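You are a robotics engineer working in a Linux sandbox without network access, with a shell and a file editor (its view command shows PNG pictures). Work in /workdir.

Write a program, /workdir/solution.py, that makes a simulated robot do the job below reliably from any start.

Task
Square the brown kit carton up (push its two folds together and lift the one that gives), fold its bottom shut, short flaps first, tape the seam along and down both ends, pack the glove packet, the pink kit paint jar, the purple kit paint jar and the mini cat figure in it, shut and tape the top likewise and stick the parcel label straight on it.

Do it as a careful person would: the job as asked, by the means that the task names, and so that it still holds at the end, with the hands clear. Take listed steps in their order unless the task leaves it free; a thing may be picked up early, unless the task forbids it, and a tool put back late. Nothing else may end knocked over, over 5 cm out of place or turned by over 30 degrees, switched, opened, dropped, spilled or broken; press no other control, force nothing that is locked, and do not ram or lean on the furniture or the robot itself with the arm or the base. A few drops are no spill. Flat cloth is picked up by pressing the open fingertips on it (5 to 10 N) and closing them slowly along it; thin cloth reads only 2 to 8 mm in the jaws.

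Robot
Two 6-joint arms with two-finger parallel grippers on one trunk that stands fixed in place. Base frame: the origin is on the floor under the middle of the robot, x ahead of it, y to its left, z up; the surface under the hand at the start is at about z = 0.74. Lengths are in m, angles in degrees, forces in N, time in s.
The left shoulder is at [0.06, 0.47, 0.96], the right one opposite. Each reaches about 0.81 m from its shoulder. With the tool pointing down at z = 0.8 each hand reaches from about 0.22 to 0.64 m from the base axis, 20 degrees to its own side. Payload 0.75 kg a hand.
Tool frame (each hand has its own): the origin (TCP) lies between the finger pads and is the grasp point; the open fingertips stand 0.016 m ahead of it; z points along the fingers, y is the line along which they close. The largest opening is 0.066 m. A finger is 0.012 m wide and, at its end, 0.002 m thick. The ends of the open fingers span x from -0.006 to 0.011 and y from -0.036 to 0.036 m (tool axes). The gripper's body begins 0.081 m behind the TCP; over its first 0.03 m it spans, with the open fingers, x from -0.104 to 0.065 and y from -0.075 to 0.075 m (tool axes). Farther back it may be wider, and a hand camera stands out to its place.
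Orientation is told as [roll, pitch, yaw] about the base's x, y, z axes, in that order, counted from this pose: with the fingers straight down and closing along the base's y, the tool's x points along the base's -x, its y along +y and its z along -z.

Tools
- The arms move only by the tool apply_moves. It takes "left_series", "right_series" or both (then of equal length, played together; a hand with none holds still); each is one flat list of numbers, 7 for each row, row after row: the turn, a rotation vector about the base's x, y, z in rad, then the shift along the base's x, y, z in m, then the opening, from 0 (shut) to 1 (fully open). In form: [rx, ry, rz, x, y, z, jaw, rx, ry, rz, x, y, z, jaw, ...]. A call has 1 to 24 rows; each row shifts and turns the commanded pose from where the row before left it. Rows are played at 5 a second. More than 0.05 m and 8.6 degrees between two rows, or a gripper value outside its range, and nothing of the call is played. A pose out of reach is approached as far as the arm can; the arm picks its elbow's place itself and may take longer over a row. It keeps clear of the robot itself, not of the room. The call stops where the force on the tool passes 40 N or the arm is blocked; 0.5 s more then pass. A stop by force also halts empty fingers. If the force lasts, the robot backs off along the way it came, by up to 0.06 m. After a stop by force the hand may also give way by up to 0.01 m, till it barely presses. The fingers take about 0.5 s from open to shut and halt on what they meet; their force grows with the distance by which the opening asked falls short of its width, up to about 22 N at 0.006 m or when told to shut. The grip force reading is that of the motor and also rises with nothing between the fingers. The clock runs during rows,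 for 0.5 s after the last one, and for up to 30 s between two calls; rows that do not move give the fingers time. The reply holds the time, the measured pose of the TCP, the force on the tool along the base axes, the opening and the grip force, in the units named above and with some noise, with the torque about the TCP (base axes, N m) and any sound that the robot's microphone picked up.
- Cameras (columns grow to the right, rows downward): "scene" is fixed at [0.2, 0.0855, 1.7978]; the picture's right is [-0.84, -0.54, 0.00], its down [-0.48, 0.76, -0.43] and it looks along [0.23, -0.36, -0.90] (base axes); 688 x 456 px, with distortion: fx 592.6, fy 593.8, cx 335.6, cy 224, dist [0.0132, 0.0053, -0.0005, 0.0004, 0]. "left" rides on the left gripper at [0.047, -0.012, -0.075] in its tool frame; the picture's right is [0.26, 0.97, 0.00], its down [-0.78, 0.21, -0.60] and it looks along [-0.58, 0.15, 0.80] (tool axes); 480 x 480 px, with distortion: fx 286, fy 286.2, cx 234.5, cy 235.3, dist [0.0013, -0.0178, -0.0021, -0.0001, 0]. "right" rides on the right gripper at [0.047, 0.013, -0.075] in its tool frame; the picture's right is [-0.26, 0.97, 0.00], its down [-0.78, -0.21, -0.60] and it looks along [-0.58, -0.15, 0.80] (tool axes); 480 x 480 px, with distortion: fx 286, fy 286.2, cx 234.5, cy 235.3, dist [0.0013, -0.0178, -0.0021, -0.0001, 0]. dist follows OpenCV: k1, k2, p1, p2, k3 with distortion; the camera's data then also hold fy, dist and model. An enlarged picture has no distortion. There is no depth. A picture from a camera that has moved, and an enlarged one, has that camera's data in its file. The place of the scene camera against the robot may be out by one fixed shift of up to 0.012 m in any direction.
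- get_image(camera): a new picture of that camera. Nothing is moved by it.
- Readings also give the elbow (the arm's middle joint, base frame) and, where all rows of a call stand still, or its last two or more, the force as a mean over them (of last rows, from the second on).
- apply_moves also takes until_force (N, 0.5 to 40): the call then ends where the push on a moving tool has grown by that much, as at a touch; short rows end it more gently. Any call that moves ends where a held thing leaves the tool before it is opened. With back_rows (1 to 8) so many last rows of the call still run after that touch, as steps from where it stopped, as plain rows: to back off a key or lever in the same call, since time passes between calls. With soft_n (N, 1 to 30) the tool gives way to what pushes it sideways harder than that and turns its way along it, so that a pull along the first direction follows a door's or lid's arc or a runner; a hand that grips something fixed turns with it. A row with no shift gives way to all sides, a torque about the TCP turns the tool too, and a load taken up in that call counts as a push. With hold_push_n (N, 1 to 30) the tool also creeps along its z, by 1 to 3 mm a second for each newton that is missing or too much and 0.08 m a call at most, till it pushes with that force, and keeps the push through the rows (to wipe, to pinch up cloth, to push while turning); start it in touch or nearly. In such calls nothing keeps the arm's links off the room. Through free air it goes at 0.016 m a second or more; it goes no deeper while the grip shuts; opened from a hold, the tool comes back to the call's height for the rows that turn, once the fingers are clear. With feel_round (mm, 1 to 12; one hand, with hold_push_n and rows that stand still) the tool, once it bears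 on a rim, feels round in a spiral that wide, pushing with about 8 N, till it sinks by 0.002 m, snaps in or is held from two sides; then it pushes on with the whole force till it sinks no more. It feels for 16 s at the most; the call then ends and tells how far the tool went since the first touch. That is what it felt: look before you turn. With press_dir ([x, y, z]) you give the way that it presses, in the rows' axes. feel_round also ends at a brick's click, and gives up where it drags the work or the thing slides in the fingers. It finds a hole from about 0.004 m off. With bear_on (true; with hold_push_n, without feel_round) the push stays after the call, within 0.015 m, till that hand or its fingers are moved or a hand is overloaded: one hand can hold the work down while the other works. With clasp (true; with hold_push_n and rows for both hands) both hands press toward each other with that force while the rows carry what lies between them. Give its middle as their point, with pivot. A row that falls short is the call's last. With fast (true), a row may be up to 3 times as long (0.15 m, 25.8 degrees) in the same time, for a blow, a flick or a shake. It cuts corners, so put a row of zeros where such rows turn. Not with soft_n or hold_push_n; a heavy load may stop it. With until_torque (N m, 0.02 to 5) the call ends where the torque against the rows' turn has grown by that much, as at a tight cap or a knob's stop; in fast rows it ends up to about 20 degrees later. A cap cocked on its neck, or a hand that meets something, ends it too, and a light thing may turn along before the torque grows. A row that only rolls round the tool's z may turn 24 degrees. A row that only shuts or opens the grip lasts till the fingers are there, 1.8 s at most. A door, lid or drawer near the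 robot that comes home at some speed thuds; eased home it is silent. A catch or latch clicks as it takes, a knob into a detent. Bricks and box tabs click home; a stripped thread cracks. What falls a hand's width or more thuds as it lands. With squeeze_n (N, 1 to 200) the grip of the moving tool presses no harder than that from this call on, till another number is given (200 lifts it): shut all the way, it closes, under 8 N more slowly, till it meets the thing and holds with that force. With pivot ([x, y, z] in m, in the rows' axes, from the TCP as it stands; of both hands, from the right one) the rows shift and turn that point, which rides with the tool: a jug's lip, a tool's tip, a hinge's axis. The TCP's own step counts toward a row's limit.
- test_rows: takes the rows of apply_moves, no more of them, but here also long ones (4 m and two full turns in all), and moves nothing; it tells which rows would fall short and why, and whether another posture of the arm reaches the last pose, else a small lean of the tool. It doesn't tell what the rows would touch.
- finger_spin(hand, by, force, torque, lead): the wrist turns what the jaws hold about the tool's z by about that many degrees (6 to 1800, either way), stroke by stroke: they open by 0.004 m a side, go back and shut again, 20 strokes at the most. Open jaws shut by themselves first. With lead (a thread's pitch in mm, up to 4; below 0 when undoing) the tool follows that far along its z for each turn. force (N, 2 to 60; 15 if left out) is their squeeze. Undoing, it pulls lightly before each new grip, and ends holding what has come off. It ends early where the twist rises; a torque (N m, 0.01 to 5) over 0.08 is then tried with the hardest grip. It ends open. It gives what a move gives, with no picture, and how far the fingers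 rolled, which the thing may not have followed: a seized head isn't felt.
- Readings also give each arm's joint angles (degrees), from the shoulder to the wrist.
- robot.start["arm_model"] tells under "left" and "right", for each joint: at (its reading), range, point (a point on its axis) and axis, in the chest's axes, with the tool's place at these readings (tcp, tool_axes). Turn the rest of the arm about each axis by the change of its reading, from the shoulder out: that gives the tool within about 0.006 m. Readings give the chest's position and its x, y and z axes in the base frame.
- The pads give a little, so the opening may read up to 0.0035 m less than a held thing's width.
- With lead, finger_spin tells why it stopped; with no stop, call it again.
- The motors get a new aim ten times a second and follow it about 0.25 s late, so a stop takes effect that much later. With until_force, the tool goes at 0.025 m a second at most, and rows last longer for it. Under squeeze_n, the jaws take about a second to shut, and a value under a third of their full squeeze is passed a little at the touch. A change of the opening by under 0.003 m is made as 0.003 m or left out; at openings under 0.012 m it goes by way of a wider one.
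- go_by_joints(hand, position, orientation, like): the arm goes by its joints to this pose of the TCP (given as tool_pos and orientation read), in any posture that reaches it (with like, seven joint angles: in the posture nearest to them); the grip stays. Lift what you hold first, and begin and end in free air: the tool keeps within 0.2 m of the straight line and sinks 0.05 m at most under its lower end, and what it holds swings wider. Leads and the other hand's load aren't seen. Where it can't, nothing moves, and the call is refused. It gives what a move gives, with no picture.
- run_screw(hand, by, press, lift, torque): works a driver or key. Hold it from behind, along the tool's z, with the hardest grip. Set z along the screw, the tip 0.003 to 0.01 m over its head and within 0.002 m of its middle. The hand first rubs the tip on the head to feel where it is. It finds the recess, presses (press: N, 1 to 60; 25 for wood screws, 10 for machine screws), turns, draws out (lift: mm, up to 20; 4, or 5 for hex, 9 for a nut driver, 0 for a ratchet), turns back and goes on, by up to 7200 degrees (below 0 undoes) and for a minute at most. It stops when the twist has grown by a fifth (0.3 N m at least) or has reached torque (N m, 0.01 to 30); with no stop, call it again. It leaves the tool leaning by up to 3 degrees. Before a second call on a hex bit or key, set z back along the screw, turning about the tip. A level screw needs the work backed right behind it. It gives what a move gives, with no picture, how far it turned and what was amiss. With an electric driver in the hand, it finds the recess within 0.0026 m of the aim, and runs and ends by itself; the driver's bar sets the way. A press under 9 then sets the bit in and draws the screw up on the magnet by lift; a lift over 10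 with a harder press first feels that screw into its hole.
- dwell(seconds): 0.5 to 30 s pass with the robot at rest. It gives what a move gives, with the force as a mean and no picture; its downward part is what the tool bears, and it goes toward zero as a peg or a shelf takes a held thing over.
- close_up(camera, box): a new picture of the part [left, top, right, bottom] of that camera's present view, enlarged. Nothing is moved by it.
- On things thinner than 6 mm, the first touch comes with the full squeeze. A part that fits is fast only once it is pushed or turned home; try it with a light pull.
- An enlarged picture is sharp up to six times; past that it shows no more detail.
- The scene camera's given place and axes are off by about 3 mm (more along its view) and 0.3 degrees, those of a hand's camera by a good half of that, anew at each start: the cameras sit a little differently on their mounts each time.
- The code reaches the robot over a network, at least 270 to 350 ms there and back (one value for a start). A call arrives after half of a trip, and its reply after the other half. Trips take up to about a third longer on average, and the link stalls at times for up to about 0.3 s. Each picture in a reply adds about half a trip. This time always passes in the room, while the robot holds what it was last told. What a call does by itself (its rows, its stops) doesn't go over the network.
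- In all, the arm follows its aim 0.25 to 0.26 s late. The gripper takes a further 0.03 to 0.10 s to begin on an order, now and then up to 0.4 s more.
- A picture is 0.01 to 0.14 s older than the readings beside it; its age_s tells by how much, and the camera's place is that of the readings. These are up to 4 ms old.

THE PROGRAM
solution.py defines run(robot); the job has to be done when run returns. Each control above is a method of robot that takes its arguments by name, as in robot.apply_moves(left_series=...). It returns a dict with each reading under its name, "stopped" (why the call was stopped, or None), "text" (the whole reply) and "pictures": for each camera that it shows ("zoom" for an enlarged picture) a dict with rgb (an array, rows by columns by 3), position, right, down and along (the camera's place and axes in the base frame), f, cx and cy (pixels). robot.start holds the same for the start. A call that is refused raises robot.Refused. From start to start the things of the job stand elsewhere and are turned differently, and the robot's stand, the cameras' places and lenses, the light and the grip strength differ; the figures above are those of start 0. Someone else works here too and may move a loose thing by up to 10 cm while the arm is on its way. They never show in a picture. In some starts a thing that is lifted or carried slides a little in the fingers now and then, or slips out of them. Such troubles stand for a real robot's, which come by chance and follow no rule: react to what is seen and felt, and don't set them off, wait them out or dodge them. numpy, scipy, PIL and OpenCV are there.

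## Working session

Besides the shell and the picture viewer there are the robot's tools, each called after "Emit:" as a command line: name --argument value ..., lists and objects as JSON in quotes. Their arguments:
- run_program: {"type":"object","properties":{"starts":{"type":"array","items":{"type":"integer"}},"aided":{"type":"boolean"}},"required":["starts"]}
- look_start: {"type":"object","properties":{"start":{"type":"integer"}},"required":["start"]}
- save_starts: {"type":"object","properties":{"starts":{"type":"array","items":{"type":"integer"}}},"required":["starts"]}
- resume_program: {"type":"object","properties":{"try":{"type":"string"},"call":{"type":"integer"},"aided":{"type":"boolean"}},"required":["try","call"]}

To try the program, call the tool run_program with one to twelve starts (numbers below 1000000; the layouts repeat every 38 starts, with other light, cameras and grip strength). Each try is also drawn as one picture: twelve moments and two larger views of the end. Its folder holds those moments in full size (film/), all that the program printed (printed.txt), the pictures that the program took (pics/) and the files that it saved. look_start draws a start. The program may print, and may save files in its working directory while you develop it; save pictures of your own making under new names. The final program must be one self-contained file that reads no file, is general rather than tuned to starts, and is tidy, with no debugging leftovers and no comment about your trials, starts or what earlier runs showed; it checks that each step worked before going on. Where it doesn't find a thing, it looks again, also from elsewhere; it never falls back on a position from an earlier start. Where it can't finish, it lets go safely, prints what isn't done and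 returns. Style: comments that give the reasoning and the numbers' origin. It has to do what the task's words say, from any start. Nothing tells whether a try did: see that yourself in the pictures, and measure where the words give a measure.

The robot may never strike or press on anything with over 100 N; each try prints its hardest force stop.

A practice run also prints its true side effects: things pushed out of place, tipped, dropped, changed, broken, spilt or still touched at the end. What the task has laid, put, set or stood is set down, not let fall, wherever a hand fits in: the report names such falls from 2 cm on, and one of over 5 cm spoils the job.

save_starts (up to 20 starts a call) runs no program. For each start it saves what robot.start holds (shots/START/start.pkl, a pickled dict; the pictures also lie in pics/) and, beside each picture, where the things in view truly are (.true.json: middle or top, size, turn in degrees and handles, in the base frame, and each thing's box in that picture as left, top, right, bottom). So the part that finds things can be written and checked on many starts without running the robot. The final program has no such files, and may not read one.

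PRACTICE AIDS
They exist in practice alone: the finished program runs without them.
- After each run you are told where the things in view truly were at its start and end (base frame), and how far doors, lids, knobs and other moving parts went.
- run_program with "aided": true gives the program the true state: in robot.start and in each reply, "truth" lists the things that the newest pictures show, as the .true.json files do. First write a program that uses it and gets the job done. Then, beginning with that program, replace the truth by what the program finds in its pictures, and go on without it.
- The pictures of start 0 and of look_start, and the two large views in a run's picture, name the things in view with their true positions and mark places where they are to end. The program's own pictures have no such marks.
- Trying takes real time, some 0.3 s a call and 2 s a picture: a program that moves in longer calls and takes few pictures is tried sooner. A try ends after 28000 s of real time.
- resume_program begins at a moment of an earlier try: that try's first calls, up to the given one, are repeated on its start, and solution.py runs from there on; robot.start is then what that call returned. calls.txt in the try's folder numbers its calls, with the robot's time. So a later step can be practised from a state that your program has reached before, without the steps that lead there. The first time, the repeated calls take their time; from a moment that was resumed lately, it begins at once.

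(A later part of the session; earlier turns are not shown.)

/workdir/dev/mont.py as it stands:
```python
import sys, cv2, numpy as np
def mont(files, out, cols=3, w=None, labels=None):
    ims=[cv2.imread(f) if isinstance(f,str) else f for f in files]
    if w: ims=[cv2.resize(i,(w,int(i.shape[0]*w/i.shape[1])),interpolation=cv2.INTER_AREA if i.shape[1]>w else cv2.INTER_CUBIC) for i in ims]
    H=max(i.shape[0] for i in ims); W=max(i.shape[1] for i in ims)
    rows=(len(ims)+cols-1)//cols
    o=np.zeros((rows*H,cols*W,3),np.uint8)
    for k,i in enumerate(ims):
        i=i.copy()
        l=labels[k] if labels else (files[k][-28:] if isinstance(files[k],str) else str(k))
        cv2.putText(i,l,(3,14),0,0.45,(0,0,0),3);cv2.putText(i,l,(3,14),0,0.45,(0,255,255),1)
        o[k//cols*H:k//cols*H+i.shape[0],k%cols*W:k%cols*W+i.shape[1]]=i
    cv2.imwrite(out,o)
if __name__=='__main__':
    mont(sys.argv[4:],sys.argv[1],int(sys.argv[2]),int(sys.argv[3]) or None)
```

```bash
cd /workdir; cat src/i_tape.py src/x_dev.py exp/aid.py; cat dev/mk.py dev/last.sh
```

```text
# ---------------------------------------------------------------- taping
# The gun's frame lies in the middle of its roll: x points to its head, and z is up as it lies
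# on the table. Its measures are from close-ups. The fingers lean toward the handle's end, so
# that a longer part of their pads bears on it and the gun doesn't droop.

ROLLER, ROLLER_RADIUS = vec(0.105, -0.06, 0), 0.012
GUN_HOLD = tool((-0.085, -0.0245, -0.008), X * sin(31) - Z * cos(31), Y)
RING = np.array([[cos(a), sin(a), 0] for a in range(0, 360, 12)])
GUN_POINTS = np.vstack([ring + z * Z for z in (-0.029, 0, 0.029) for ring in (0.054 * RING, ROLLER + 0.012 * RING[::3])]
                       + [np.linspace((-0.06, y, z), (-0.187, y, z), 10) for y in (-0.035, -0.012) for z in (-0.015, 0.015)]
                       + [np.linspace((0.04, -0.01, z), (0.094, -0.033, z), 5) for z in (-0.029, 0.029)])
# The faces that the tape runs over: where the roller's axle is at their upper edge or middle,
# the way it rolls, and the outward normal.
END, TOP = LENGTH / 2 + BOARD + ROLLER_RADIUS, BOARD + ROLLER_RADIUS
FAR_END, SEAM, NEAR_END = (-END * X, Z, -X), (TOP * Z, X, Z), (END * X, -Z, X)


class Taper(Packer):
    def take_gun(self):
        T = self.things[GUN][0] @ GUN_HOLD
        self.travel('right', shifted(T, 0.07 * Z), self.around([GUN]), 0.05)
        self.settle('right')
        self.move({'right': T}, speed=0.06)
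        self.grip('right', 0, rest=3, squeeze_n=200)
        self.things.pop(GUN)
        self.right.load = at(inv(GUN_HOLD), GUN_POINTS)
        self.shift('right', 0.15 * Z)

    def return_gun(self):
        T = self.gun_home @ GUN_HOLD
        self.travel('right', shifted(T, 0.07 * Z), self.around())
        self.settle('right')
        self.move({'right': shifted(T, 0.02 * Z)}, speed=0.06)
        self.lower(['right'], 0.003)
        self.grip('right', 0.05, rest=2)
        self.right.load = np.zeros((0, 3))
        self.things[GUN] = self.gun_home, GUN_SIZE
        self.shift('right', 0.1 * Z)

    def hold_seam(self):
        """Presses both long flaps shut near their near end, with one finger on each."""
        box, axes = self.box, self.box.frame[:3, :3]

        def tips(angle):
            return box.on_flap('left', angle, 0.058, -0.06), box.on_flap('right', angle, 0.058, 0.06)

        def place(lean, sign, angle, rise=0.0):
            return fingers(np.mean(tips(angle), 0) + rise * Z, -axes @ (Z + X * tan(lean)), sign * axes @ Y)

        way = self.best('left', lambda *way: [place(*way, 50, 0.03), place(*way, 90)],
                        product((30, 40, 46), (1, -1)), self.around(SIDES), 0.05)
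        self.travel('left', place(*way, 50, 0.03), self.around(), 0.064)
        self.settle('left')
        for angle, rise in ((53, 0), (65, 0), (78, 0), (90, 0), (90, -0.015)):
            self.move({'left': place(*way, angle, rise)}, speed=0.05, jaws={'left': norm(np.subtract(*tips(angle))) - 0.002})
        box.flaps.update(left=90, right=90)

    def hold_aside(self, beside):
        """Leaves the seam to the gun and holds the carton by the edge of its left flap."""
        K = self.box.frame

        def place(x, lean, aside, turn, rise):
            return K @ fingers((x, -0.058, BOARD + rise), -(Z - Y * tan(lean) + X * tan(aside)), rot(Z, turn) @ X)

        self.shift('left', 0.05 * Z)
        options = product((0.03, 0.06), (20, 35, 45), (0, 20, 35), range(0, 360, 45))
        way = self.best('left', lambda *way: [place(*way, 0.03), place(*way, 0.005)], options, self.around(SIDES), 0, beside)
        self.travel('left', place(*way, 0.03), self.around(), 0)
        self.settle('left')
        self.move({'left': place(*way, -0.015)}, speed=0.05)

    def gun_on(self, face, along, slope, off=0.0):
        """The tool's pose with the roller that far along a face and off it; slope is the angle by
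        which the handle rises from the direction of the near end."""
        origin, way, out = face
        handle = X * cos(slope) + Z * sin(slope)
        R = np.column_stack([-handle, np.cross(handle, Y), Y])
        return self.box.frame @ pose(origin + way * along + out * off - R @ ROLLER, R) @ GUN_HOLD

    def roll(self, face, along, slope, off):
        """Goes there, makes up for the lag along the face and gives the rips that were heard."""
        self.heard.clear()
        T = self.gun_on(face, along, slope, off)
        self.move({'right': shifted(T, self.extra)}, speed=0.06)
        short = at(T @ inv(GUN_HOLD), ROLLER) - at(self.right.tcp @ inv(GUN_HOLD), ROLLER)
        out = self.box.frame[:3, :3] @ face[2]
        self.extra = self.extra + 0.8 * (short - out * (out @ short) * (off < 0))
        self.extra *= min(1, 0.02 / max(norm(self.extra), 1e-9))
        return self.heard.count('rip')

    def rock(self, along, slope):
        """Tips the raised gun over to this slope. The last joint's range forces the wrist through
        its straight pose here, so the gun is let lean sideways while the roller keeps its place."""
        arm, T = self.right, self.gun_on(SEAM, along, slope, 0.014)
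        roller, seam = at(T @ inv(GUN_HOLD), ROLLER), self.box.frame[:3, 0]
        ends = [q - arm.zero for q in postures('right', inv(arm.base) @ T) if q[4] < 0]
        if not ends:
            raise Trouble('the tape gun cannot be tipped over')
        track, free = [], [0, 1, 2, 5]
        for q in np.linspace(arm.aim, ends[0], 17)[1:]:
            def misfit(angles):
                q[free] = angles
                gun = arm.true_pose(q) @ inv(GUN_HOLD)
                return np.r_[at(gun, ROLLER) - roller, 0.1 * gun[:3, 2] @ seam]

            q[free] = least_squares(misfit, q[free]).x
            track.append(q)
        self.play({'right': track})

    def lay(self, face, along, slope, press, cells, step=0.01):
        """Rolls on until the tape has been heard to unroll for that many lengths of 2 cm. Where it
        stays silent for longer than that, the roller goes back and presses harder."""
        quiet = 0
        while cells > 0:
            rips = self.roll(face, along, slope, -press)
            cells, quiet = cells - rips, 0 if rips else quiet + 1
            along += step
            if quiet > 5:
                along, press, quiet = along - 7 * step, press + 0.004, 0
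                if press > 0.04:
                    raise Trouble('the tape does not stick')
        return along - step, press


import pickle,warnings,base64,itertools
TOPCLASS=[c for c in list(globals().values()) if isinstance(c,type) and issubclass(c,Body)][-1]
warnings.simplefilter('ignore')
V=vec
KEEP=('things','gun_home','extra','eye','label','places')
def r3(v,n=3): return np.round(np.asarray(v,float),n).tolist() if n else np.round(v).astype(int).tolist()
def log(*a):
    with open('log.txt','a') as f: print(*a,file=f)
def rpy(p,o): return pose(p,Rotation.from_euler('xyz',o,degrees=True).as_matrix()@DOWN)
class Bot(TOPCLASS):
    def __init__(s,robot,state=None):
        Body.__init__(s,robot); s.n=0; s.truth={}; s.mem={}; s.shots=[]
        if state:
            for h in HANDS:
                s.arms[h].__dict__.update(state['arms'][h])
                if s.arms[h].base.shape!=(4,4): s.arms[h].base=np.eye(4)
                s.arms[h].__dict__.setdefault('load',np.zeros((0,3)))
            s.n,s.truth,s.mem=state['n'],state['truth'],state['mem']; s.__dict__.update(state.get('own',{}))
            if 'box' in state: s.box=Box(None); s.box.__dict__.update(state['box'])
        else: s.mem['cam']={k:v for k,v in robot.start['pictures']['scene'].items() if k!='rgb'}
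        s.note(robot.start)
    def watch(s):
        log(s.n,'L',r3(s.left.lag*1e3,0),'R',r3(s.right.lag*1e3,0),' '.join(f"{''.join(w[0] for w in k.split()[:2])}={t['now']:.0f}" for k,t in sorted(s.truth.items()) if 'now' in t and t['n']==s.n and (s.mem.get('end','bottom') in k or k=='left wall')))
    def rate(s,*a,**k):
        s.found=TOPCLASS.rate(s,*a,**k); return s.found
    def best(s,side,make,*a,**k):
        o=TOPCLASS.best(s,side,make,*a,**k); log(s.n,'best',side,o,r3(s.found[0]),r3(s.arms[side].joints_for(make(*o)[0],bent=True),0)); return o
    def trace(s,*a,**k):
        s.tr=True; r=TOPCLASS.trace(s,*a,**k); s.tr=False; return r
    def move(s,*a,**k):
        r=TOPCLASS.move(s,*a,**k)
        if getattr(s,'tr',0) and s.mem.get('verbose',1): s.watch()
        return r
    def usecal(s):
        for h in HANDS: s.arms[h].__dict__.update(CAL[h])
    def note(s,r):
        seen=set()
        for t in r.get('truth',[]):
            k=t['name'].replace('brown kit carton ','')
            while k in seen: k+='2'
            seen.add(k); s.truth[k]=dict(t,n=s.n)
    def ck(s,name):
        pickle.dump(dict(arms={h:s.arms[h].__dict__ for h in HANDS},n=s.n,truth=s.truth,mem=s.mem,own={k:v for k,v in s.__dict__.items() if k in KEEP},**(dict(box=s.box.__dict__) if s.box else {})),open(f'ck_{name}.pkl','wb')); log('CK',name,s.n)
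    def call(s,name,**k):
        r=Body.call(s,name,**k); s.n+=1; s.note(r); s.last=r
        extra=[l for l in r['text'].split('\n') if l and not l.startswith(('left_','right_','chest','t:','taken')) and 'joints allow' not in l and 'of its own' not in l and 'so far' not in l and l!=r['stopped']]
        if extra or r['stopped']: log(s.n,name,'!!',r['stopped'],extra)
        for c,p in (r.get('pictures') or {}).items():
            pickle.dump(dict(pic=p,cam=k.get('camera'),q={h:s.arms[h].q for h in HANDS},w={h:s.arms[h].width for h in HANDS},read={h:s.arms[h].read_pose for h in HANDS},truth=r.get('truth'),tag=getattr(s,'tag','')),open(f'shot_{s.n:03d}.pkl','wb'))
        return r
    def say(s,tag,hands=HANDS):
        for h in hands:
            a=s.arms[h]; log(s.n,tag,h[0],r3(a.tcp[:3,3]),'lag',r3(a.lag*1e3,0),r3(np.degrees(turn_between(a.goal,a.tcp)),0),'F',r3(a.force,0),'w',a.width,'q',r3(a.q,0))
    def angles(s,tag=''):
        log(s.n,tag,' '.join(f"{''.join(w[0] for w in k.split()[:2]) if 'flap' in k else k.split()[0]}={t['now']:.1f}" for k,t in sorted(s.truth.items()) if 'now' in t and t['n']==s.n),[(t['centre'],t['yaw'],t['tilt']) for k,t in s.truth.items() if k=='brown kit carton' and t['n']==s.n])
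    def pic(s,cam): return s.call('get_image',camera=cam)['pictures'][cam]
    def zoom(s,cam,box): return s.call('close_up',camera=cam,box=[int(b) for b in box])['pictures']['zoom']
    def look(s,P,r=0.2):
        c=s.mem['cam']; d=np.array(P)-c['position']; z=d@c['along']; u=c['cx']+c['f']*(d@c['right'])/z; v=c['cy']+c['f']*(d@c['down'])/z; k=c['f']*r/z
        return s.zoom('scene',[max(0,u-k*1.3),max(0,v-k),min(687,u+k*1.3),min(455,v+k)])
    def go(s,h,T,jaw=None,**k): return s.move({h:T},jaws=None if jaw is None else {h:jaw},**k)
    def by(s,h,d,**k): return s.go(h,shifted(s.arms[h].goal,d),**k)
    def jgo(s,jaws=None,**T):
        q={h:s.arms[h].joints_for(t) if t.shape==(4,4) else t for h,t in T.items()}
        for h in q: assert q[h] is not None,(h,T[h])
        for h in q: s.swing(h,[q[h]],jaws=jaws)
    def touch(s,h,step=0.004,n=10,d=-Z):
        a=s.arms[h]; l0=a.lag@d
        for i in range(n):
            s.by(h,d*step)
            if l0-a.lag@d>0.0065: break
        s.say('touch',[h]); s.by(h,-d*(l0-a.lag@d-0.003))
def view_pose(h,c,target,up):
    sg=1 if h=='right' else -1
    al=unit([-0.58,-0.15*sg,0.80]); ri=unit([-0.26*sg,0.97,0]); ri=unit(ri-al*(al@ri)); dn=np.cross(al,ri)
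    a=unit(np.array(target,float)-c); d=unit(np.array(up,float)-a*(a@np.array(up,float))); r=np.cross(d,a)
    R=np.column_stack([r,d,a])@np.column_stack([ri,dn,al]).T
    return pose(np.array(c)-R@V(0.047,0.013*sg,-0.075),R)
def gun_frame(c,yaw):
    R=rot(Z,yaw); return pose(V(c[0],c[1],0.769)+R@V(0.0365,0.009,0),R)
def gun_at(roller,s,phi):
    s=unit(s); h=s*cos(phi)+Z*sin(phi); w=np.cross(Z,s)
    R=np.column_stack([-h,np.cross(w,-h),w]); return pose(np.array(roller)-R@ROLLER,R)
def true_box(b):
    """x: left wall->right wall, y: toward the front wall, z: bottom->top; origin: middle of the body"""
    N={'brown kit carton':('centre',(0,0.07675,0))}
    for w,p in (('front',(0,0.075)),('back',(0,-0.075)),('left',(-0.11,0)),('right',(0.11,0))):
        h=0.051 if w in ('front','back') else 0.047
        N[w+' top flap']=('pivot',(*p,h)); N[w+' bottom flap']=('pivot',(*p,-h))
        if w!='front': N[w+' wall']=('centre',(p[0]*1.016,p[1]*1.023,0))
    A,B=zip(*[(v[1],b.truth[k][v[0]]) for k,v in N.items() if k in b.truth and b.truth[k]['n']==b.n]); A,B=np.array(A),np.array(B)
    R=Rotation.align_vectors(B-B.mean(0),A-A.mean(0))[0].as_matrix()
    return pose(B.mean(0)-R@A.mean(0),R)
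def hand(tip,z,y,c=(0.003,0,0.016)):
    T=tool(tip,z,y); return shifted(T,-T[:3,:3]@V(*c))
def sbox(b,tag=''):
    B=true_box(b); log(b.n,tag,'box',r3(B[:3,3]),'x',r3(B[:3,0],2),'z',r3(B[:3,2],2)); return B
def flap_tip(b,name,th,r=0.06,along=0,out=0.0):
    """point on the outer face of a flap that stands up, at angle th"""
    t=b.truth[name]; a=unit(V(*t['axis'])*V(1,1,0)); inward=np.cross(a,Z)
    return V(*t['pivot'])+a*along+r*(Z*cos(th)+inward*sin(th))+(0.0035+out)*(Z*sin(th)-inward*cos(th))
GRIP=tool(V(-0.085,-0.0245,-0.008),X*sin(31)-Z*cos(31),Y)
def take_gun(b):
    t=b.truth['red tape gun']; G=gun_frame(t['centre'],t['yaw'])@GRIP
    b.jgo(right=shifted(G,0.13*Z),jaws=dict(right=0.05)); b.go('right',shifted(G,0.06*Z)); b.settle('right'); b.go('right',G,speed=0.06); b.grip('right',0,rest=3,squeeze_n=200); b.say('gun',['right']); b.by('right',0.15*Z)
def gun_err(b,tag=''):
    t=b.truth['red tape gun']; P=b.right.tcp@inv(GRIP)
    log(b.n,tag,'gun err(gun frame)',r3(1e3*(at(inv(P),V(*t['centre']))+V(0.0365,0.009,0)),0),'handle',r3(1e3*at(inv(P),V(*t['handles'][0])),0),t['n']==b.n,'lag',r3(b.right.lag*1e3,0),r3(np.degrees(turn_between(b.right.goal,b.right.tcp)),0),'w',b.right.width)
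def lean(tip,h,a,yh,K=np.eye(4),c=(0.003,0,0.016)):
    R=K[:3,:3]; z=-(Z*cos(a)+rot(Z,h)@X*sin(a)); return hand(tip,R@z,R@rot(Z,yh)@X,c)
DRY=False
def true_rim(b,name='front bottom flap',side='left'):
    if DRY: return pose(V(0.41,-0.16,0.917),rot(Z,155))
    t=b.truth[name]; a=unit(V(*t['axis'])*V(1,1,0)); inward=np.cross(a,Z); y=inward if side=='left' else -inward
    if t['n']!=b.n: log('stale',name,t['n'],b.n)
    return pose(V(*t['pivot'])+0.075*inward,np.column_stack([np.cross(y,Z),y,Z]))
P=itertools.product
def rim2(b,dry,end='bottom'):
    if DRY: return dry
    g={w:b.truth[f'{w} {end} flap'] for w in ('front','back','left','right') if b.truth.get(f'{w} {end} flap',{}).get('n')==b.n}
    def inward(w): return np.cross(unit(V(*g[w]['axis'])*V(1,1,0)),Z)
    c=[(V(*g[u]['pivot'])+V(*g[w]['pivot']))/2+Z*dz for u,w,dz in (('front','back',0),('left','right',0.004)) if u in g and w in g]
    if not c: c=[V(*g[w]['pivot'])+inward(w)*(0.075 if w in ('front','back') else 0.11)+Z*(0 if w in ('front','back') else 0.004) for w in g]
    L=[w for w in ('front','back') if w in g]
    x=np.cross(inward(L[0]),Z) if L else inward(list(g)[0])
    if x[1]-x[0]<0: x=-x
    K=pose(np.mean(c,0),rot(Z,heading(x))); log('rim',r3(K[:3,3]),round(heading(x)),list(g)); return K
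def Wf(b):
    def W(tag): log(tag,'L',r3(b.left.lag*1e3,0),'R',r3(b.right.lag*1e3,0)); b.angles()
    return W
def flapF(b,name):
    t=b.truth[name]; a=unit(V(*t['axis'])); p=V(*t['pivot']); z=V(*t['centre'])-p; z=rot(a,2.6)@unit(z-a*(a@z))
    return pose(p,np.column_stack([a,np.cross(z,a),z]))
def rel(b,h,name):
    if not DRY: log('   tip on',name,r3(at(inv(flapF(b,name))@b.arms[h].tcp,V(0.003,0,0.016))*1e3,0),'F',r3(b.arms[h].force,0))
def gun_points():
    a=np.linspace(0,360,28,endpoint=False); ring=np.column_stack([cos(a),sin(a),0*a])
    P_=[ring*0.054+Z*w for w in (-0.029,0,0.029)]+[ROLLER+ring[::3]*0.012+Z*w for w in (-0.029,0,0.029)]
    P_+=[np.linspace((-0.06,v,w),(-0.187,v,w),10) for v in (-0.035,-0.012) for w in (-0.015,0.015)]
    P_+=[np.linspace((0.04,-0.01,w),(0.094,-0.033,w),5) for w in (-0.029,0.029)]
    return np.vstack(P_)
class Aid(Bot):
    def tthing(s,name):
        J=sorted([t for k,t in s.truth.items() if 'jar' in k],key=lambda t:t['centre'][1])
        if name in (PINK,PURPLE):
            t=J[name==PURPLE] if name not in s.things else min(J,key=lambda t:norm(V(*t['centre'])-s.things[name][0][:3,3])+(s.n-t['n'])*1e-3)
        else: t=s.truth[{PACKET:'glove packet',CAT:'mini cat figure'}[name]]
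        return pose(t['centre'],rot(Z,t['yaw'])),SIZES[name]
    def tsurvey(s):
        s.things={}
        for n in SIZES: s.things[n]=s.tthing(n)
        F=s.truth['label feeder']; s.things[FEEDER]=pose(F['centre'],rot(Z,F['yaw']))@pose((0,-0.012,0)),(0.12,0.145,0.077)
        t=s.truth['red tape gun']; s.gun_home=gun_frame(t['centre'],t['yaw']); s.things[GUN]=s.gun_home,GUN_SIZE
    def find_box(s):
        if DRY: return
        K=s.box.frame; s.look(K[:3,3],0.22); T=true_box(s); x=T[:3,0]*np.sign(T[:3,0]@K[:3,0])
        s.box.frame=pose((T[0,3],T[1,3],K[2,3]),rot(Z,heading(x))); log(s.n,'box',r3(T[:3,3]),round(heading(x),1),'off',r3(1e3*(T[:2,3]-K[:2,3]),0),round(wrap(heading(x)-heading(K[:3,0])),1)); s.angles()
    def check_place(s,side,name):
        s.pic(side); old=s.things[name][0]; s.things[name]=s.tthing(name); return norm(old[:3,3]-s.things[name][0][:3,3])
    def inbox(s):
        log(s.n,'in box',[(k[:5],r3(1e3*at(inv(s.box.frame),V(*t['centre'])),0),round(wrap(t['yaw']-heading(s.box.frame[:3,0]),180)),t['tilt']) for k,t in s.truth.items() if ('jar' in k or 'cat' in k or 'glove' in k) and t['n']==s.n])
    def grip(s,side,width,**k):
        r=Bot.grip(s,side,width,**k)
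        if DRY and width==0: s.arms[side].width=getattr(s,'dw',0)
        log(s.n,'grip',side,r3(width),'->',s.arms[side].width,'lag',r3(s.arms[side].lag*1e3,0)); return r
    def plan_carry(s,side,name,*a):
        s.dw=SIZES[name][1]; r=Bot.plan_carry(s,side,name,*a)
        log(s.n,'plan',name,r3(r[0]),*([] if r[0]<0 else [r3(r[3][:3,3]),'lean',round(np.degrees(np.arccos(-r[1][2,2]))),r3(s.arms[side].joints_for(r[1],bent=True),0),r3(s.arms[side].joints_for(r[2],bent=True),0)])); return r
    def roll(s,face,along,slope,off):
        r=Bot.roll(s,face,along,slope,off); t=s.truth['red tape gun']; G=s.right.tcp@inv(GUN_HOLD); K=inv(s.box.frame)
        c=at(inv(G),V(*t['centre']))+V(0.0365,0.009,0); h=at(inv(G),V(*t['handles'][0]))
        log(s.n,r3([along*1e3,slope,off*1e3],0),'RIP'*r,'rol',r3(1e3*at(K@G,ROLLER),0),'ex',r3(K[:3,:3]@s.extra*1e3,0),'c',r3(c*1e3,0),'h',r3(h*1e3,0),'q6',r3(s.right.q[5]-s.right.aim[5],1),'L',r3(K[:3,:3]@s.left.lag*1e3,0)); return r
"""mk.py exp/file.py [run_dir ckname]: builds solution.py from src/[a-w]*.py + the dev helpers + an experiment"""
import sys,pickle,base64,glob
src=''.join(open(f).read() for f in sorted(glob.glob('src/[a-w]_*.py')))+open('src/x_dev.py').read()+'\nSTATE=None\n'
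if len(sys.argv)>2:
    d=glob.glob(f'runs/{sys.argv[2]}*')[0]
    st=pickle.load(open(f'{d}/ck_{sys.argv[3]}.pkl','rb'))
    src+=f'STATE=pickle.loads(base64.b64decode({base64.b64encode(pickle.dumps(st))!r}))\n'
    print('resume',d,'call',st['n'])
import os
src+='CAL=pickle.loads(base64.b64decode(%r))\n'%base64.b64encode(open('dev/cal35.pkl','rb').read())
open('solution.py','w').write(src+open('exp/aid.py').read()+open(sys.argv[1]).read())
#!/bin/bash
# last.sh cols width [from] : log + montage of the newest run's own pictures
d=$(ls -d runs/* | sort | tail -1); echo $d; cat $d/log.txt | cut -c1-260 | tail -${LINES_:-60}
f=$(ls $d/pics/*.png | grep -v /000_ | tail -n ${3:-12}); [ -n "$f" ] && python3 dev/mont.py v/a.png $1 $2 $f
```

Emit:
resume_program --try "runs/067_start35" --call 440 --aided true

```text
start 35: the program ran to its end; ended at 1013 s after 104 calls; force stops 4, the hardest at 46 N; side effects: kit carton right top is still touched; pk gun is still touched; kit carton back is still touched; picture: runs/069_start35/film.png
truly, at the start (base frame, m): brown kit carton middle [0.474, -0.105, 0.742], turned -90.0 degrees; glove packet middle [0.44, 0.348, 0.753], turned 91.0 degrees; brown kit carton inside top [0.429, -0.105, 0.818], turned -90.0 degrees; kit paint jar middle [0.566, 0.042, 0.765], turned 7.0 degrees; kit paint jar middle [0.497, 0.235, 0.765], turned 35.0 degrees; mini cat figure middle [0.352, 0.304, 0.778], turned -99.0 degrees; parcel label middle [0.594, 0.195, 0.815], turned -90.0 degrees; brown kit carton left bottom flap middle [0.389, -0.07, 0.748], turned to 0.0 degrees (shut 90.0, open 0.0); brown kit carton front bottom flap middle [0.385, -0.105, 0.742], turned to 0.0 degrees (shut 90.0, open 0.0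); label feeder middle [0.62, 0.195, 0.777], turned -90.0 degrees; brown kit carton back bottom flap middle [0.385, -0.255, 0.751], turned to 0.0 degrees (shut 90.0, open 0.0); brown kit carton left wall middle [0.474, -0.07, 0.748], turned to 2.0 degrees (shut 90.0, open 0.0); brown kit carton back wall middle [0.474, -0.255, 0.751], turned to 178.0 degrees (shut 90.0, open 0.0); brown kit carton left top flap middle [0.559, -0.07, 0.748], turned to 0.0 degrees (shut 90.0, open 0.0)
truly, at the end (base frame, m): brown kit carton middle [0.433, -0.219, 0.793], turned 152.0 degrees; glove packet middle [0.411, -0.138, 0.76], turned 63.0 degrees; brown kit carton inside top [0.47, -0.151, 0.748], turned 152.0 degrees; kit paint jar middle [0.577, 0.111, 0.765], turned 39.0 degrees; kit paint jar middle [0.478, -0.107, 0.768], turned 110.0 degrees; mini cat figure middle [0.448, -0.182, 0.757], turned -28.0 degrees; parcel label middle [0.594, 0.195, 0.815], turned -90.0 degrees; brown kit carton right top flap middle [0.369, -0.097, 0.877], turned to 1.4 degrees (shut 90.0, open 0.0); red tape gun middle [0.503, -0.528, 0.917], turned 6.0 degrees; brown kit carton right wall middle [0.368, -0.097, 0.792], turned to 87.6 degrees (shut 90.0, open 0.0); brown kit carton back top flap middle [0.508, -0.066, 0.877], turned to -25.5 degrees (shut 90.0, open 0.0); brown kit carton right bottom flap middle [0.403, -0.114, 0.746], turned to 89.7 degrees (shut 90.0, open 0.0); brown kit carton back wall middle [0.5, -0.08, 0.792], turned to 92.4 degrees (shut 90.0, open 0.0); brown kit carton back bottom flap middle [0.482, -0.114, 0.742], turned to 89.9 degrees (shut 90.0, open 0.0); brown kit carton front top flap middle [0.429, -0.227, 0.88], turned to -14.0 degrees (shut 90.0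, open 0.0); brown kit carton front bottom flap middle [0.451, -0.185, 0.742], turned to 89.9 degrees (shut 90.0, open 0.0)
truly, parts that move: brown kit carton left bottom flap turns from 90 (shut) to 0 (open) degrees: 0 at the start, 0 to 89.7 on the way, 89.7 at the end; brown kit carton front bottom flap turns from 90 (shut) to 0 (open) degrees: 0 at the start, 0 to 90 on the way, 89.9 at the end; brown kit carton back bottom flap turns from 90 (shut) to 0 (open) degrees: 0 at the start, 0 to 90 on the way, 89.9 at the end; brown kit carton left wall turns from 90 (shut) to 0 (open) degrees: 2 at the start, 2 to 87.6 on the way, 87.5 at the end; brown kit carton back wall turns from 90 (shut) to 0 (open) degrees: 178 at the start, 92.4 to 178 on the way, 92.4 at the end; brown kit carton left top flap turns from 90 (shut) to 0 (open) degrees: 0 at the start, -0.8 to 5.8 on the way, 5.8 at the end; brown kit carton back top flap turns from 90 (shut) to 0 (open) degrees: -60.1 at the start, -60.1 to 2.7 on the way, -25.5 at the end; brown kit carton right top flap turns from 90 (shut) to 0 (open) degrees: -0.7 at the start, -7.5 to 6.3 on the way, 1.4 at the end
```

```bash
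cd /workdir; LINES_=100 dev/last.sh 3 500 9
```

```text
runs/069_start35
440 plan cat figure 0.007 [0.377, -0.006, 0.782] lean 24 [14, 15, 129, 42, 38, -119] [60, 40, 82, -17, 37, 42]
447 grip left 0.0 -> 0.0307 lag [2, 1, -1]
456 grip left 0.042 -> 0.0414 lag [1, -3, 4]
458 grip left 0.061 -> 0.0616 lag [0, 1, -2]
460 in box [('glove', [52, 12, -86], -90, 0), ('kit p', [-117, -200, -81], 68, 0), ('kit p', [4, -51, -78], -49, 0), ('mini ', [-6, 4, -64], -1, 0)]
CK cat 460
460 best left (-34, 12, 1) 0.03 [50, 10, 107, 42, 45, 88]
465 grip left 0.0 -> 0.0025 lag [1, 3, -1]
465 best right (-24, 0, -1) 0.03 [43, 32, 67, 5, 59, -25]
468 grip right 0.0 -> 0.0029 lag [0, -5, -3]
472 box [0.396, -0.127, 0.793] 141.9 off [6, 3] 3.9
472  bt=-60.1 back=92.4 ft=-58.6 lb=89.7 lt=1.5 left=87.6 rb=89.7 rt=-0.8 right=87.6 [([0.351, -0.189, 0.793], 141.0, 90)]
472 in box [('glove', [53, 13, -86], -90, 0), ('kit p', [5, -299, -81], 77, 0), ('kit p', [5, -50, -78], -50, 0), ('mini ', [-6, -8, -64], -6, 21)]
CK atT 472
473 best right (0, 0, 0) 0.014 [70, 34, 71, -18, 80, 17]
476 L [-6, -6, -2] R [0, 1, -5] bt=-60 ft=-59 lt=2 rt=4
477 L [-6, -6, -2] R [0, 1, -7] bt=-60 ft=-59 lt=2 rt=3
478 L [-6, -6, -1] R [-1, 1, -4] bt=-60 ft=-59 lt=2 rt=4
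479 L [-7, -6, -1] R [0, 0, -3] bt=-60 ft=-59 lt=2 rt=5
480 L [-7, -6, -1] R [-2, 1, -3] bt=-60 ft=-59 lt=2 rt=5
481 L [-7, -6, -1] R [-1, 2, -1] bt=-60 ft=-59 lt=2 rt=5
482 L [-7, -6, -1] R [-1, 1, -1] bt=-60 ft=-59 lt=2 rt=6
483 L [-7, -6, -1] R [-3, 1, -1] bt=-60 ft=-59 rt=5
484 L [-7, -6, -1] R [-3, 0, 0] bt=-60 ft=-59 rt=5
485 L [-7, -6, -1] R [-3, 0, 0] bt=-60 ft=-59 rt=4
486 L [-7, -5, 0] R [-4, 0, 1] bt=-60 ft=-59 rt=4
487 L [-7, -5, -1] R [1, -1, 13] bt=-60 ft=-59 rt=6
488 apply_moves !! stopped in row 2 (right hand): the force on the tool passed its limit at 46 N (the readings are from after the stop); the commanded pose is now the measured one []
488 L [-7, -5, -1] R [0, 0, 0] bt=-60 ft=-58 rt=3
491 box [0.448, -0.175, 0.792] 137.9 off [52, -48] -3.9
491  bb=90.0 bt=-59.9 back=92.5 fb=90.0 ft=-58.5 lt=1.3 rb=89.7 rt=1.5 right=87.5 [([0.398, -0.234, 0.792], 137.0, 90)]
491 best right (0, 15, 0) 0.013 [15, 37, 67, 18, 73, -45]
496 L [-6, -5, 0] R [1, 1, 1] bt=-60 ft=-58 lt=3 lw=88 rt=1
497 L [-6, -5, 0] R [2, -1, 4] bt=-60 ft=-58 lt=4 lw=88 rt=1
498 L [-6, -5, 0] R [1, -1, 4] bt=-60 ft=-58 lt=5 lw=88 rt=1
499 L [-6, -5, 0] R [0, -1, 5] bt=-60 ft=-58 lt=5 lw=88 rt=1
500 L [-6, -5, 0] R [1, -2, 5] bt=-60 ft=-58 lt=5 lw=88 rt=1
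501 L [-6, -5, 0] R [1, -1, 4] bt=-60 ft=-58 lt=5 lw=88 rt=1
502 L [-6, -5, 0] R [2, 0, 5] bt=-60 ft=-58 lt=6 lw=88 rt=1
503 L [-6, -5, 0] R [2, 0, 6] bt=-60 ft=-58 lt=5 lw=88
504 L [-6, -5, 0] R [1, -1, 5] bt=-60 ft=-58 lt=4 lw=88
505 L [-6, -5, 0] R [0, -2, 6] bt=-60 ft=-58 lt=4 lw=88
506 L [-6, -5, 0] R [1, 0, 13] bt=-60 ft=-58 lt=6 lw=88
507 L [-6, -5, 0] R [8, 3, 34] bt=-60 ft=-58 lt=5 lw=88
508 apply_moves !! stopped in row 1 (right hand): the force on the tool passed its limit at 46 N (the readings are from after the stop); the commanded pose is now the measured one []
508 L [-6, -5, 0] R [0, 0, 0] bt=-60 ft=-58 lt=4 lw=88
511 box [0.405, -0.124, 0.792] 133.7 off [-43, 51] -4.2
511  bb=90.0 bt=-59.8 back=92.5 fb=90.0 ft=-58.4 lb=89.7 lt=5.8 left=87.5 rt=1.0 [([0.35, -0.178, 0.792], 133.0, 90)]
511 in box [('glove', [54, 13, -86], -90, 0), ('kit p', [51, -287, -81], 85, 0), ('kit p', [7, -48, -78], -43, 0), ('mini ', [2, 35, -89], -2, 80)]
CK shorts 511
511 best left (0, -30, 315) 0.006 [35, 42, 65, 38, 50, 12]
511 best right (0, -40, 315) 0.006 [26, 1, 140, 59, 51, -18]
517 L [23, 17, 13] R [-8, -2, -2] bt=-39 ft=-60 lt=6 rt=1
518 L [7, 4, 9] R [-4, 1, -3] bt=2 ft=-49 lt=6 rt=1
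519 L [12, 8, 2] R [-3, 1, -3] bt=3 ft=-41 lt=6 rt=1
520 L [18, 14, -3] R [-2, 1, 1] bt=3 ft=-24 lt=6 rt=1
521 L [14, 12, -5] R [-1, 1, 1] bt=3 ft=2 lt=6 rt=1
522 L [28, 24, -5] R [-1, 0, 2] bt=3 ft=2 lt=6 rt=1
523 L [48, 35, -4] R [-5, -2, 6] bt=3 ft=3 lt=6 rt=1
524 apply_moves !! stopped in row 2 (right hand): the force on the tool passed its limit at 40 N (the readings are from after the stop); the commanded pose is now the measured one []
524 L [0, 0, 0] R [0, 0, 0] bt=3 ft=2 lt=6 rt=1
526 apply_moves !! stopped in row 4 (right hand): the force on the tool passed its limit at 42 N (the readings are from after the stop); the commanded pose is now the measured one []
527 box [0.43, -0.101, 0.792] 128.1 off [25, 23] -5.7
527  bb=90.0 bt=2.6 back=92.4 fb=90.0 ft=1.8 lt=5.8 rb=89.7 rt=1.0 right=87.6 [([0.37, -0.151, 0.792], 127.0, 90)]
CK long 527
533 grip right 0.0 -> 0.0216 lag [-4, -3, -1]
534 best left (30, -1) 0.03 [58, 34, 70, -2, 45, 6]
544 box [0.467, -0.149, 0.792] 153.4 off [37, -47] 25.3
544  bb=89.9 bt=-25.5 back=92.4 fb=89.9 ft=-14.0 rb=89.7 rt=1.4 right=87.6 [([0.433, -0.219, 0.793], 152.0, 90)]
CK held 544
```

View /workdir/v/a.png

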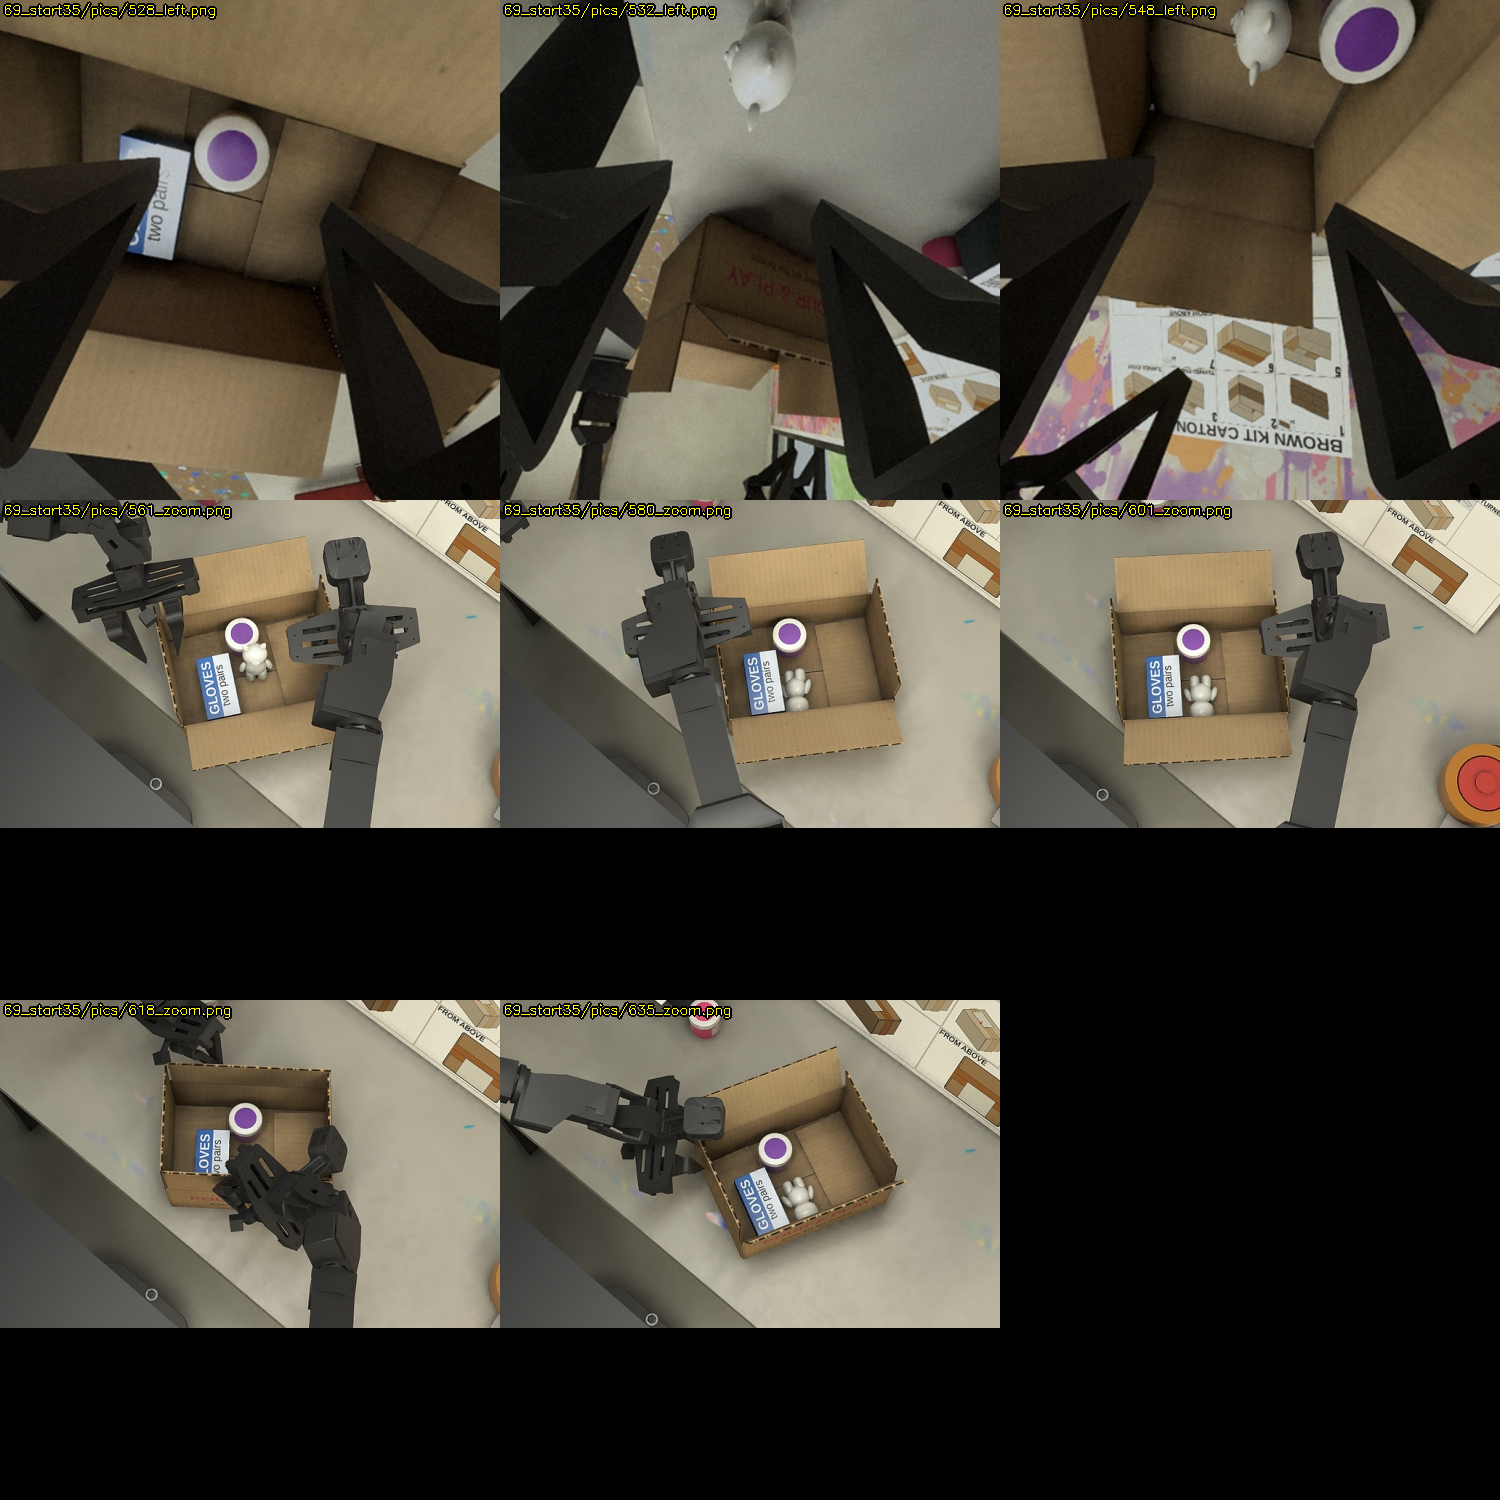

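```bash
cd /workdir; ls exp; cat dev/dry.py; cat dev/lib.py
```

```text
aid.py
e1.py
e10.py
e11.py
e12.py
e13.py
e14.py
e15.py
e16.py
e17.py
e18.py
e19.py
e2.py
e20.py
e21.py
e22.py
e23.py
e24.py
e25.py
e26.py
e27.py
e28.py
e29.py
e3.py
e30.py
e31.py
e32.py
e33.py
e34.py
e35.py
e36.py
e37.py
e38.py
e39.py
e4.py
e40.py
e5.py
e6.py
e7.py
e8.py
e9.py
"""dry.py start: runs solution.py against a kinematic stand-in (no physics) to catch code errors and unreachable poses"""
import sys,os,pickle,json,numpy as np
from scipy.spatial.transform import Rotation as Rot
s=int(sys.argv[1]); st=pickle.load(open(f'/workdir/shots/{s}/start.pkl','rb'))
T={}
for c in ('scene','left','right'):
    for t in json.load(open(f'/workdir/shots/{s}/pics/000_{c}.true.json'))['things']: T[t['name']+str(t.get('centre'))]=t
st['truth']=list(T.values())
K=G={}; exec(compile(open('/workdir/solution.py').read(),'solution.py','exec'),G)
if G.get('STATE'): st['truth']=[dict(t,name=k) for k,t in G['STATE']['truth'].items()]
G['DRY']=True
K['FRICTION'][:]=0; K['SAG'][:]=0
class Robot:
    class Refused(Exception): pass
    def __init__(s):
        s.start=st; s.rd=dict(st); s.n=0; s.bad=0; s.rows=0
        s.cmd={h:K['rpy'](s.rd[h+'_tool_pos'],s.rd[h+'_orientation']) for h in ('left','right')}
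        if G.get('STATE'):
            for h,a in G['STATE']['arms'].items(): s.rd[h+'_joint angles']=np.insert(a['q'],2,0); s.put(h,a['sent'])
    def put(s,h,T):
        q0=np.delete(s.rd[h+'_joint angles'],2); q=K['ik'](h,T,q0); s.cmd[h]=T
        if q is None or np.abs(q-q0).max()>25 or abs(q[4])<10:
            s.bad+=1
            if s.bad<12: print('call',s.n,h,'BAD',K['r3'](T[:3,3]),'from',K['r3'](q0,0),'to',None if q is None else K['r3'](q,0))
        if q is not None: s.rd[h+'_joint angles']=list(np.insert(q,2,0))
        s.rd[h+'_tool_pos']=list(T[:3,3]); s.rd[h+'_orientation']=Rot.from_matrix(T[:3,:3]@K['DOWN'].T).as_euler('xyz',degrees=True)
    def reply(s): s.n+=1; return dict(s.rd,text='',stopped=None,pictures=dict(st['pictures'],zoom=st['pictures']['scene']),truth=st['truth'])
    def apply_moves(s,left_series=None,right_series=None,**k):
        s.rows+=len(left_series or right_series)//7
        for h,r in (('left',left_series),('right',right_series)):
            for row in np.reshape(r or [],(-1,7)):
                assert np.linalg.norm(row[:3])<=np.radians(8.6) and np.linalg.norm(row[3:6])<=0.05
                s.put(h,K['pose'](s.cmd[h][:3,3]+row[3:6],Rot.from_rotvec(row[:3]).as_matrix()@s.cmd[h][:3,:3])); s.rd[h+'_grip_width']=row[6]*0.066
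        return dict(s.reply(),pictures={})
    def go_by_joints(s,hand,position,orientation,like=None):
        if like: s.rd[hand+'_joint angles']=like
        s.put(hand,K['rpy'](position,orientation)); return dict(s.reply(),pictures={})
    def __getattr__(s,n): return lambda **k:s.reply()
os.makedirs('/tmp/dry',exist_ok=True); os.chdir('/tmp/dry'); open('log.txt','w').close()
r=Robot(); G['run'](r); print('dry ok',r.n,'calls',r.rows,'rows',r.bad,'bad')
import glob as _g
for _f in sorted(_g.glob('/workdir/src/[a-x]_*.py')): exec(compile(open(_f).read(),_f,'exec'))
np.set_printoptions(precision=3,suppress=True,linewidth=170)
```

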